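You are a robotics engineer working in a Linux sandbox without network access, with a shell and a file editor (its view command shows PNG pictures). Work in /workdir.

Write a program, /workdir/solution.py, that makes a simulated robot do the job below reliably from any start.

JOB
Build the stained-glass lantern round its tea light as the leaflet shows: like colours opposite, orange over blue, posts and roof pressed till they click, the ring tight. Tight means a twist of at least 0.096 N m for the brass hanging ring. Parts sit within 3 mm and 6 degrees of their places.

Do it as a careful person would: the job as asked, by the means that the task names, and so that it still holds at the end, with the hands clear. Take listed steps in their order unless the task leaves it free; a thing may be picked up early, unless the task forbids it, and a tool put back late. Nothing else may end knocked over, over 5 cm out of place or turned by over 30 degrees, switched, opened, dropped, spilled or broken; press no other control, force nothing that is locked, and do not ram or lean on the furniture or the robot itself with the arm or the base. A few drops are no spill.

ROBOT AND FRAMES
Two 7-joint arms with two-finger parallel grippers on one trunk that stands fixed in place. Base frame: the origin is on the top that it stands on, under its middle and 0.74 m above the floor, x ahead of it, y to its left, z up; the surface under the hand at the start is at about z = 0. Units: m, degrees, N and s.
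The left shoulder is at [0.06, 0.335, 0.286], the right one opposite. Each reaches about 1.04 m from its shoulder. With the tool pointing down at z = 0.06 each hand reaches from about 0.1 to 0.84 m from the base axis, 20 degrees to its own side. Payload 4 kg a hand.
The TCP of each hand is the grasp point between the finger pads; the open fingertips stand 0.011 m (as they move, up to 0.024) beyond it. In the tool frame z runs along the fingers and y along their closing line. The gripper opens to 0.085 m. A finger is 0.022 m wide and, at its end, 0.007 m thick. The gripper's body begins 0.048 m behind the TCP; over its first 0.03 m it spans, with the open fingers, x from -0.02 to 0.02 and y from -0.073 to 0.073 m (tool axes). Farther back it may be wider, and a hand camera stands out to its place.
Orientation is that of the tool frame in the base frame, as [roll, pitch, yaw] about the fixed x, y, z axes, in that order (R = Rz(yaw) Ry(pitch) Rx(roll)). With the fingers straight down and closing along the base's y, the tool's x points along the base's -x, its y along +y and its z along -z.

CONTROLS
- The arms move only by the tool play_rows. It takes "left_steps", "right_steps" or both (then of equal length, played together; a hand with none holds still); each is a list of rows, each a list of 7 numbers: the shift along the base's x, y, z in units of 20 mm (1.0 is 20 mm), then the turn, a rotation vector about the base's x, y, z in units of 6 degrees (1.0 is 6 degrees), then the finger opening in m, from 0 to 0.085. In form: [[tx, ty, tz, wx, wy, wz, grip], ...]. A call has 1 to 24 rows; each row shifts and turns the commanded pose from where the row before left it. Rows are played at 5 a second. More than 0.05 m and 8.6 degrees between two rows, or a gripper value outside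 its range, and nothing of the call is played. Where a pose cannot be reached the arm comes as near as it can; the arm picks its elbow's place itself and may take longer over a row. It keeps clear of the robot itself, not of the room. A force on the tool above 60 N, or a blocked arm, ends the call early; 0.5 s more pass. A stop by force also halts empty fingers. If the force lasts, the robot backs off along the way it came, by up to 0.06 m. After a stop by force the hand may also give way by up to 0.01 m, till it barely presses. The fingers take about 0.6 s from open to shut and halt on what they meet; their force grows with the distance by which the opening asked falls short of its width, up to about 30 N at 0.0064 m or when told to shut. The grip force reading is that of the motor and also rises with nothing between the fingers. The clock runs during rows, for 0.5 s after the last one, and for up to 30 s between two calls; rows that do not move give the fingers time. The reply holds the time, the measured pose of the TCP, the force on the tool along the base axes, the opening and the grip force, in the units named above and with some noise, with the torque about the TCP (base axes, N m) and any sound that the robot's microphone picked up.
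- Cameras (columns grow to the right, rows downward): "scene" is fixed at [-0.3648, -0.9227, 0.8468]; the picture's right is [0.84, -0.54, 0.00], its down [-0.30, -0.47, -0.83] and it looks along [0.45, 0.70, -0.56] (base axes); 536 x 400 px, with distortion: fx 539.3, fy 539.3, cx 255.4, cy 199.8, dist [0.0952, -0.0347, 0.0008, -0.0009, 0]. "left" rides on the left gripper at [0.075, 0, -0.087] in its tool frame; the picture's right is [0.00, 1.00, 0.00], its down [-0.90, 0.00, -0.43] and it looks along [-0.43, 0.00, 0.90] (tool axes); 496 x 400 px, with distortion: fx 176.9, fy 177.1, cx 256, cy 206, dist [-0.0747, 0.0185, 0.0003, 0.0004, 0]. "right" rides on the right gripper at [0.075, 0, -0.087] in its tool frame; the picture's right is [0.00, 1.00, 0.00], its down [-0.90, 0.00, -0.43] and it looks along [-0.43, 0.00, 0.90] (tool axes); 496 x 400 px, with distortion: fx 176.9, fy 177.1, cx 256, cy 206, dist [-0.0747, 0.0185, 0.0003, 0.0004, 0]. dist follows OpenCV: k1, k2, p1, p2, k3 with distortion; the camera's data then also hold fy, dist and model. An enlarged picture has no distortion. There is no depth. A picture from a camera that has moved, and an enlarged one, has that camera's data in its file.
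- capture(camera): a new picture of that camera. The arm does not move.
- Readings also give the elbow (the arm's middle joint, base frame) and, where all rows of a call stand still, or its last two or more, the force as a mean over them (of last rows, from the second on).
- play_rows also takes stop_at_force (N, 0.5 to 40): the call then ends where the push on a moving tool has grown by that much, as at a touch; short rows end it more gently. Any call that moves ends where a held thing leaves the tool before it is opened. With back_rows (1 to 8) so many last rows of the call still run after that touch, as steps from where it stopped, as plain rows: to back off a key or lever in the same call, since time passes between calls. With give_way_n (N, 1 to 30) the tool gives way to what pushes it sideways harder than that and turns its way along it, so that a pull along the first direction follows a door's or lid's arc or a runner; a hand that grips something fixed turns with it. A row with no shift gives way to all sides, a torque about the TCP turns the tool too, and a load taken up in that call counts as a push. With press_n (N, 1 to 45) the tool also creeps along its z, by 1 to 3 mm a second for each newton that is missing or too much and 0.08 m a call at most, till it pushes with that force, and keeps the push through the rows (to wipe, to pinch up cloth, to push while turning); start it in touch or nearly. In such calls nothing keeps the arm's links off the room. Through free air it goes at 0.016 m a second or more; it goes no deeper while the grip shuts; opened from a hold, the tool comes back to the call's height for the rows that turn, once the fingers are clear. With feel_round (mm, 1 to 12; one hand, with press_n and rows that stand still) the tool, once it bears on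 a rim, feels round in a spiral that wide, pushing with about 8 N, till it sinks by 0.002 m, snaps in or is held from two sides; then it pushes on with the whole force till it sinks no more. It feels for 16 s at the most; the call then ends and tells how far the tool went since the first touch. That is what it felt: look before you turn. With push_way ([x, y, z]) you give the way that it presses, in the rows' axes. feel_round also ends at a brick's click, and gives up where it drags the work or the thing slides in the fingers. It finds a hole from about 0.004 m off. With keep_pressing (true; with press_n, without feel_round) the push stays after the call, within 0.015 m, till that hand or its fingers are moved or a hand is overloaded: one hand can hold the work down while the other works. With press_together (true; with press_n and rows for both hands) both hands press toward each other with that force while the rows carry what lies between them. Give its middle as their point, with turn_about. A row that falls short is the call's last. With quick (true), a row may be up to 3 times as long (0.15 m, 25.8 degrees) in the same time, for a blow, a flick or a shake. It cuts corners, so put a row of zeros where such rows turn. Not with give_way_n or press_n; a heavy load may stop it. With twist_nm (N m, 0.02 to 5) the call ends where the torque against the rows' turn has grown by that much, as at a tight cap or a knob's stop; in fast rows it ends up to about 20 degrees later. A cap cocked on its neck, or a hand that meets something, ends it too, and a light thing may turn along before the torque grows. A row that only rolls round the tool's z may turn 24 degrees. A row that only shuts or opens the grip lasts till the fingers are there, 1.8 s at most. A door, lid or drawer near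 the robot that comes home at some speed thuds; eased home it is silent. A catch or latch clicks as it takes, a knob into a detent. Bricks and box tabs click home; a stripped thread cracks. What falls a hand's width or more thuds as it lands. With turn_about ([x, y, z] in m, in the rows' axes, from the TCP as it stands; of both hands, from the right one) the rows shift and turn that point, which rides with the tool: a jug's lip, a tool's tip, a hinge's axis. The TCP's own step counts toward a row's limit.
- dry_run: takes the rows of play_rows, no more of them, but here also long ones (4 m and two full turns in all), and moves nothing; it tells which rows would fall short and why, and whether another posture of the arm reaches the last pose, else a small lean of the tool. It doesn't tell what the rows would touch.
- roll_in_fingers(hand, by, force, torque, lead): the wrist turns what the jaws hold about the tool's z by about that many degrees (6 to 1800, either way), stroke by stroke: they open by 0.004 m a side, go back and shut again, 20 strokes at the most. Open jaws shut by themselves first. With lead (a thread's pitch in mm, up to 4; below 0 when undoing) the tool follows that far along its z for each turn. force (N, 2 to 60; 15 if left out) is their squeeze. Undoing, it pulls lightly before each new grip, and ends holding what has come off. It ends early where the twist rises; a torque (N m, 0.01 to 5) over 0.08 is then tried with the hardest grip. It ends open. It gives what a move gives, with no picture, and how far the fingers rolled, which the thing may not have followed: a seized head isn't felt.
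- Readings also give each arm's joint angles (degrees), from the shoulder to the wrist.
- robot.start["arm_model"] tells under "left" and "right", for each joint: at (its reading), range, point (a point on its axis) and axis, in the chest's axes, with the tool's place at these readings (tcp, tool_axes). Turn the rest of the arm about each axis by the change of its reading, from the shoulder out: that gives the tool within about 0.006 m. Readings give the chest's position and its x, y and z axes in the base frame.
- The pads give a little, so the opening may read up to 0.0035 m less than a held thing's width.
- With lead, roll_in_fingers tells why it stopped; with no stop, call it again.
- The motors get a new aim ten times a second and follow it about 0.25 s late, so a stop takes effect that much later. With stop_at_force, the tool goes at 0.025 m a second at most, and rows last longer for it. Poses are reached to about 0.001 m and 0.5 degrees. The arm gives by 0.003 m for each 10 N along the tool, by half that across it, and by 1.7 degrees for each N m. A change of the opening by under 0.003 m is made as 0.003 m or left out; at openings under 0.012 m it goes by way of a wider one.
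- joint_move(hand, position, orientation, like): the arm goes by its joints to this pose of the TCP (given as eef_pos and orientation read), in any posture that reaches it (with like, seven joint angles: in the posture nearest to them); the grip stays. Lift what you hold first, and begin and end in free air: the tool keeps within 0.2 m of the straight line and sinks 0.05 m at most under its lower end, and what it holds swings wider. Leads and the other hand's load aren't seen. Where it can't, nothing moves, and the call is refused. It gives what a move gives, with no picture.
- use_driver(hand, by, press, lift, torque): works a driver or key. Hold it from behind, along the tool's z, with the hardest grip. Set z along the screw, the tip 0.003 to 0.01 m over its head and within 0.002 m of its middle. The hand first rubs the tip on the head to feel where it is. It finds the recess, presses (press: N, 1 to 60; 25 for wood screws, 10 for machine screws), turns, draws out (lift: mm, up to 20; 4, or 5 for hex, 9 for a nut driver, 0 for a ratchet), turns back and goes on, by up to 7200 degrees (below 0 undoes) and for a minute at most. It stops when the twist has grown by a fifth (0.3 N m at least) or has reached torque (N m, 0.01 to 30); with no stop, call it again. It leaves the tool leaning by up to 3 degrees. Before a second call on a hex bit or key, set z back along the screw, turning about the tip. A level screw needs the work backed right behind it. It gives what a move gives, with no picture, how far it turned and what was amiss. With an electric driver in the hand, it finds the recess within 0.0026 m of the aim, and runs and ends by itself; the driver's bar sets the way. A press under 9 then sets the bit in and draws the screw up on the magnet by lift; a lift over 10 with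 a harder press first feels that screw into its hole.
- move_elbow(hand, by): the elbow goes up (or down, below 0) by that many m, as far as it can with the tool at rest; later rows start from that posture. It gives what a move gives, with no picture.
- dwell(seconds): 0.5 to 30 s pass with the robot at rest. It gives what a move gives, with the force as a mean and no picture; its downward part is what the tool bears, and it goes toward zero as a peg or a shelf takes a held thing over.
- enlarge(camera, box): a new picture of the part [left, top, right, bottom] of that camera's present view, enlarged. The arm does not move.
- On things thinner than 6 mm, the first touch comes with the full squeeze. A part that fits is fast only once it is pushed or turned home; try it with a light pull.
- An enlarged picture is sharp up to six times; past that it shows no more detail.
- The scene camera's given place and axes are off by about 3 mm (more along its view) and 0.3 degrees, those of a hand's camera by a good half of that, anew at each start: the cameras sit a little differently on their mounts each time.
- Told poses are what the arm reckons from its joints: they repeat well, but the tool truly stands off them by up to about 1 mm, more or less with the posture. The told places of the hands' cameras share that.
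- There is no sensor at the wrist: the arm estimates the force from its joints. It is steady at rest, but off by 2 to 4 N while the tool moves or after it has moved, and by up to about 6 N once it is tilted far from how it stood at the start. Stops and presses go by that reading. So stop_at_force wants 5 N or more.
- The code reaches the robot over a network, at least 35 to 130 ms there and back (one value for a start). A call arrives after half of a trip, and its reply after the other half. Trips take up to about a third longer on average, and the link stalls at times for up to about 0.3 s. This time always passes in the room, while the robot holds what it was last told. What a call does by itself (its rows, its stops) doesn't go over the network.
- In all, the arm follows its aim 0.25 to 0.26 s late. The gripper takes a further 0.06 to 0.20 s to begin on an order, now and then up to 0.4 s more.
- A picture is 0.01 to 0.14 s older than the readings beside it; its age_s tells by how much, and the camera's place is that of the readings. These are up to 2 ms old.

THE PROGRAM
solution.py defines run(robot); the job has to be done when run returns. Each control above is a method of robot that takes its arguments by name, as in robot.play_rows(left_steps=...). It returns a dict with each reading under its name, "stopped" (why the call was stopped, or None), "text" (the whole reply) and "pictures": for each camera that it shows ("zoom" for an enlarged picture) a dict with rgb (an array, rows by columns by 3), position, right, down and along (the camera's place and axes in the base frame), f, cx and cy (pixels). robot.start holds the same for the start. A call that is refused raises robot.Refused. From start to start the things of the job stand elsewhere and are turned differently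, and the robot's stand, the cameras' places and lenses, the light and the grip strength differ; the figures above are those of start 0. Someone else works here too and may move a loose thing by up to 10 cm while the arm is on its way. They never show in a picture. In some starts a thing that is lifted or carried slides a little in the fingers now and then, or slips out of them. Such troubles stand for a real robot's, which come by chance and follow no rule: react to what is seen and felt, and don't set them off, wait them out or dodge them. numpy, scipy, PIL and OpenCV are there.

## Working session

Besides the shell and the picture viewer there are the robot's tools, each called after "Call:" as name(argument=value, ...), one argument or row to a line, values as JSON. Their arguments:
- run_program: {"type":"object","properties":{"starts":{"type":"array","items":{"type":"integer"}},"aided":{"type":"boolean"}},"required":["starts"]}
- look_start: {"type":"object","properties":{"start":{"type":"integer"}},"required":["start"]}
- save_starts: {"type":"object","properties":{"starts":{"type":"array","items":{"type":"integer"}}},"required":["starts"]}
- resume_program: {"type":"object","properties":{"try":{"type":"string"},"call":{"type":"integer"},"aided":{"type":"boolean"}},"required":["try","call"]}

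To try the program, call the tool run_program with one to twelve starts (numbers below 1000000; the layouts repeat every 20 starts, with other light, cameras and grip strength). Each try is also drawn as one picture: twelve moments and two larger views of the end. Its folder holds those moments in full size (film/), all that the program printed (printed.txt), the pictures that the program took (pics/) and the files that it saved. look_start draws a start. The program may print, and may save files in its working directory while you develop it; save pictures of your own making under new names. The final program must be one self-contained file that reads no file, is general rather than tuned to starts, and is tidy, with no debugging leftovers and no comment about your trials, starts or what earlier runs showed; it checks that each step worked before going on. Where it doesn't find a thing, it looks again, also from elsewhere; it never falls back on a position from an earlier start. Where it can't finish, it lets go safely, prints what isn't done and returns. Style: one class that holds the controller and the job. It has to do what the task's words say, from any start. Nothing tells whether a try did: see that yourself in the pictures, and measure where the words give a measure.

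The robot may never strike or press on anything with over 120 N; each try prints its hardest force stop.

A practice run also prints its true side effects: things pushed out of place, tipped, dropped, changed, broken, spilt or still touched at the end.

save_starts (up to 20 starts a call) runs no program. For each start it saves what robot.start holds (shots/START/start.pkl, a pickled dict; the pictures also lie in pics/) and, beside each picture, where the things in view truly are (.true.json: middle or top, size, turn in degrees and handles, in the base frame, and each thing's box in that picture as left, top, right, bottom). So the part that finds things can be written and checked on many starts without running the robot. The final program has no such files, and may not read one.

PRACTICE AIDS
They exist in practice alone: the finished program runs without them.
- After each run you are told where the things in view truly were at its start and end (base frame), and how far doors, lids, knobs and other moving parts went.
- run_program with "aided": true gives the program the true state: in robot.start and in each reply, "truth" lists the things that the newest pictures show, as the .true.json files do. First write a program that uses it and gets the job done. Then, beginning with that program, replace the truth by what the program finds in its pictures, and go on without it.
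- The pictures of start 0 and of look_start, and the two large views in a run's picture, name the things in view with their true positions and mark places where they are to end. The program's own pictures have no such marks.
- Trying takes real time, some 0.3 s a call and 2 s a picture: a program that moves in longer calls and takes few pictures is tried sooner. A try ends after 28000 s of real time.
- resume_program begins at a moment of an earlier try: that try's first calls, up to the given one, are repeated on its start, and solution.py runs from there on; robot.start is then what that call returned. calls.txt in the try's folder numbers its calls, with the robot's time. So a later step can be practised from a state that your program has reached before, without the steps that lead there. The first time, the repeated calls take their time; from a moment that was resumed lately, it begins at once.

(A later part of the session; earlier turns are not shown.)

View /tmp/a.png

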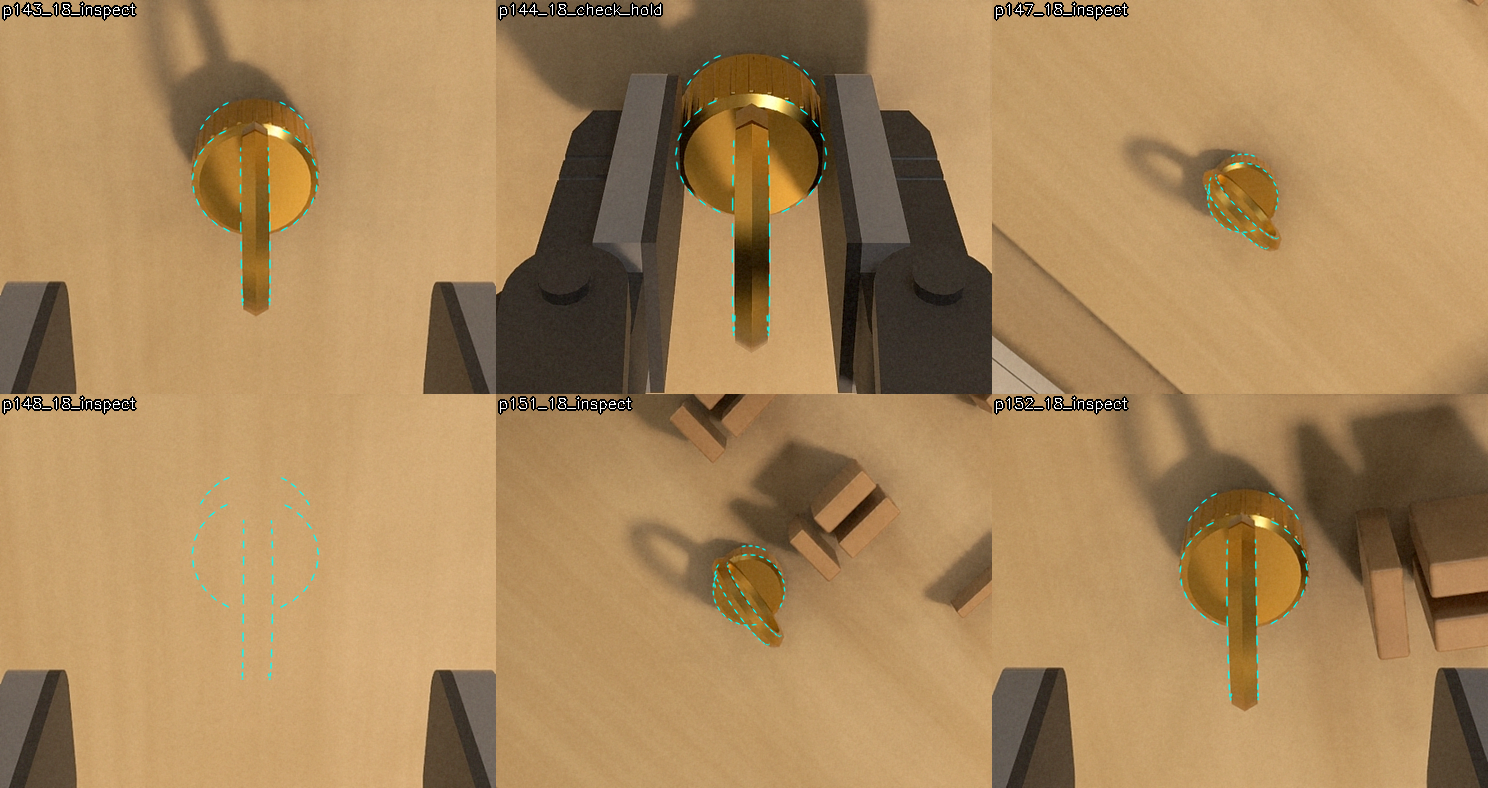

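View /workdir/runs/024_start18/film.png

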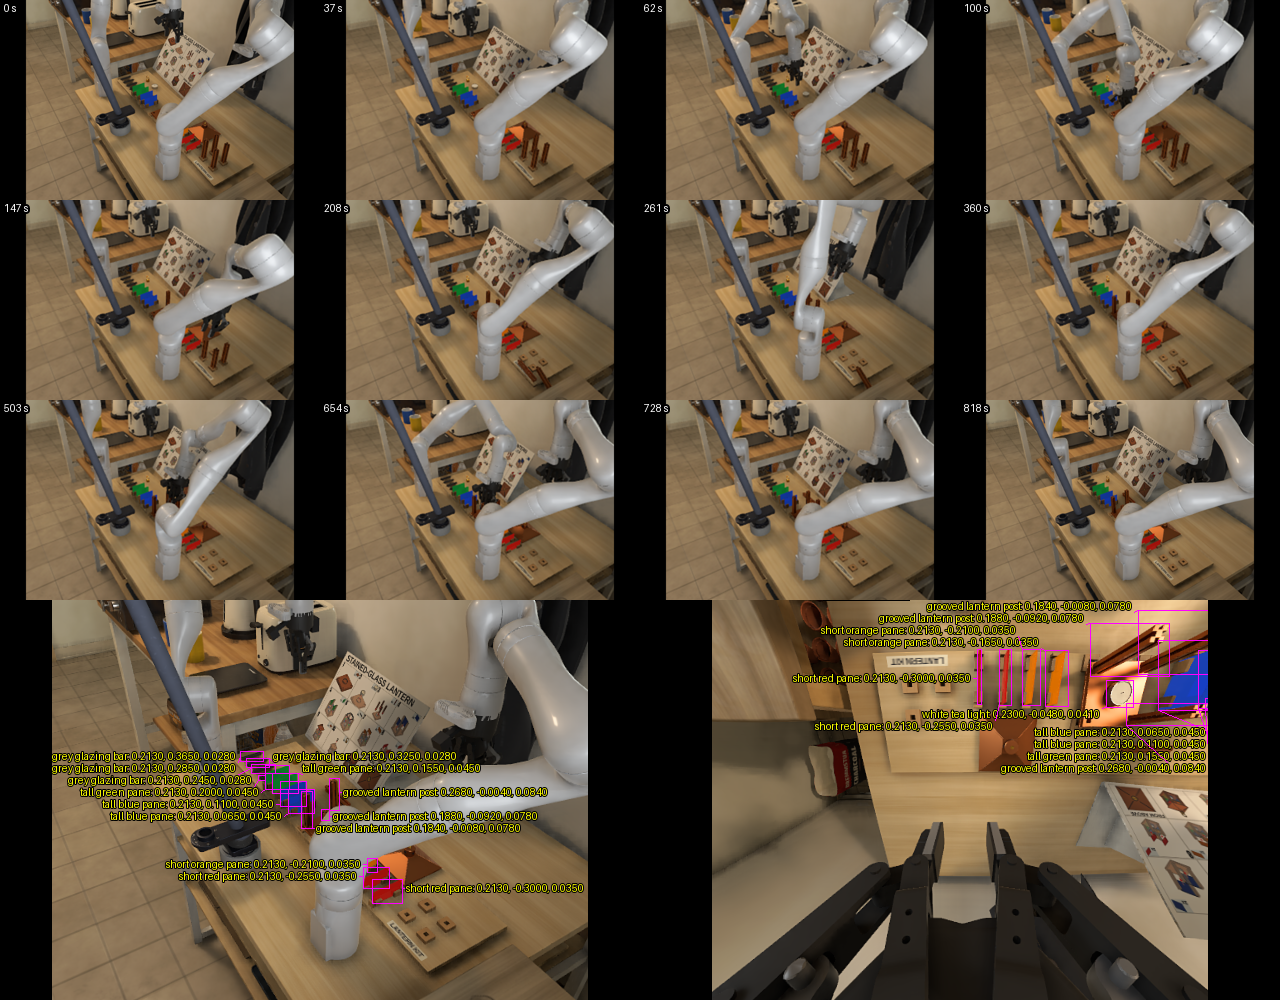

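```bash
cd /workdir; awk '/^== step 2/,/^== step 4/' runs/024_start18/log.txt | grep -E "^==|  M |  R |!!|#11[2-6] " | cut -c1-230 | sed 's/J \[.*//' 
```

```text
== step 2 post (42, -42, False) call 104 t 143.3
  M p028_02_inspect q=0.56 at [ 216.79 -364.97   16.7 ] yaw 0.1 change [-4.11 -4.43  0.    0.    0.    0.41]
  M p029_02_inspect q=0.50 at [ 217.1  -364.79   16.7 ] yaw -0.2 change [ 0.32  0.18  0.    0.    0.   -0.3 ]
    #112 t156.7 fetch/pick/close_on/set_grip r n1 tcp [ 219.8 -365.   109.4]  F[1.3, -0.3, 1.8] Tz 0.34 op 15.9 
  M p030_02_check_hold q=0.62 at [ 217.23 -365.26   16.7 ] yaw -0.2 change [ 0.13 -0.11  0.    0.    0.    0.  ]
    #114 t158.5 fetch/pick/take_up r n6 tcp [ 219.6 -364.7  137. ] foot [ 217.03 -364.96   44.3 ] rot [-0.1   0.   -0.17] F[0.6, -1.2, 1.4] Tz 0.03 op 15.9 
  R fetch -> None #114 t 158.5
    #115 t159.6 place/sight/travel r n17 tcp [ 220.1 -365.3  251.3] foot [ 218.18 -365.56  158.58] rot [-0.1  -0.4  -0.27] F[1.4, 0.1, 0.8] Tz 0.19 op 0.0 
  !! #115 t159.6 step 2 mount_part/place/sight/travel heard=None clicks=1 stopped=stopped in row 4 (right hand): the held thing left the tool; the commanded pose is now the measured one
  !! #115 step 2 sight -> False
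    #116 t160.8 place/let_go/set_grip r n1 tcp [ 220.1 -365.1  251.1]  F[1.2, 0.0, 0.4] Tz 0.12 op 31.9 
  M p031_02_inspect q=0.55 at [ 273.03 -424.84   16.7 ] yaw 0.3 change [1.14 0.83 0.   0.   0.   0.55]
  M p032_02_inspect q=0.59 at [ 273.03 -424.79   16.7 ] yaw 0.2 change [-0.01  0.05  0.    0.    0.   -0.02]
  M p033_02_check_hold q=0.62 at [ 273.11 -424.98   16.7 ] yaw 0.2 change [ 0.09 -0.07  0.    0.    0.    0.  ]
  R fetch -> None #127 t 177.3
  M p034_02_sight q=0.66 at [229.67 -49.64  28.7 ] yaw -0.3 change [ 0.31 -0.21  0.    0.    0.    0.  ]
  M p035_02_check_slide q=0.60 at [272.   -92.02  50.69] yaw -0.2 change [-0.   -0.05  0.    0.    0.    0.  ]
  M p035_02_check_slide q=0.60 at [271.94 -92.02  50.55] yaw -0.2 change [-0.   -0.06 10.86  0.    0.    0.  ]
  !! #144 t193.4 step 2 mount_part/place/secure/press heard=snap clicks=2 stopped=None
  M p036_02_in_place q=0.55 at [271.26 -92.1   21.7 ] yaw -0.3 change [-0.2  -0.26  0.    0.    0.    0.  ]
== step 3 post (-42, 42, False) call 148 t 197.5
  M p037_03_inspect q=0.12 at [ 229.54 -421.98   16.7 ] yaw 0.3 change [ 9.51 -1.45  0.    0.    0.    0.53]
  !! #150 step 3 inspect -> None
  R match042 q 1.48 at [ 184.71 -422.28   23.1 ] tilt 91 yaw 176 | truth grooved lantern post [0.185, -0.422, 0.023] yaw -179.0 tilt 90
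  R grab -> True: cost 1.7 right at [ 184.71 -422.28   23.1 ] z [ 0.03  0.5  -0.87] y [ 1.   -0.07  0.  ] x [0.06 0.86 0.5 ] w 16 proper False
  R clear_spot [326.  100.   14.7]
  R lay_down -> None #175 t 256.6
  !! #175 step 3 retrieve -> False
  R retrieve -> False #175 t 256.6
  M p045_03_inspect q=0.17 at [277.32 -92.75  16.7 ] yaw -5.5 change [-9.11  1.45  0.    0.    0.   -5.24]
  !! #186 step 3 inspect -> None
  R match048 q 1.56 at [325.62  91.78  21.64] tilt 89 yaw 14 | truth grooved lantern post [0.326, 0.092, 0.023] yaw 109.0 tilt 90
  R grab -> True: cost -0.6 left at [325.73 122.57  20.87] z [-0.   -0.02 -1.  ] y [-1.  0. -0.] x [-0.   -1.    0.02] w 16 proper True
  M p049_03_inspect q=0.34 at [330.28   1.56 221.56] yaw -0.2 change [ 0.28  2.21  0.    0.    0.   -0.32]
  M p050_03_inspect q=0.35 at [330.46   1.53 221.53] yaw -0.4 change [ 0.18 -0.05  0.   -0.    0.   -0.2 ]
  M p051_03_check_hold q=0.63 at [330.06   1.8  221.8 ] yaw -0.3 change [-0.4  -0.01  0.    0.    0.    0.  ]
  R hand_over -> True #214 t 337.7
  R retrieve -> True #214 t 337.7
  R fetch -> None #214 t 337.7
  M p052_03_sight q=0.51 at [229.65 -50.15  28.7 ] yaw -0.3 change [-0.01 -0.51  0.    0.    0.    0.  ]
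  M p053_03_check_slide q=0.63 at [187.25  -8.36  51.3 ] yaw -0.3 change [ 0.   -0.07  0.    0.    0.    0.  ]
  M p053_03_check_slide q=0.65 at [187.24  -8.37  51.16] yaw -0.3 change [ 0.   -0.08 10.87  0.    0.    0.  ]
  !! #231 t352.6 step 3 mount_part/place/secure/press heard=snap clicks=3 stopped=None
  M p054_03_in_place q=0.60 at [187.56  -7.78  21.7 ] yaw -0.3 change [-0.3   0.16  0.    0.    0.    0.  ]
== step 4 post (-42, -42, False) call 235 t 356.2
```

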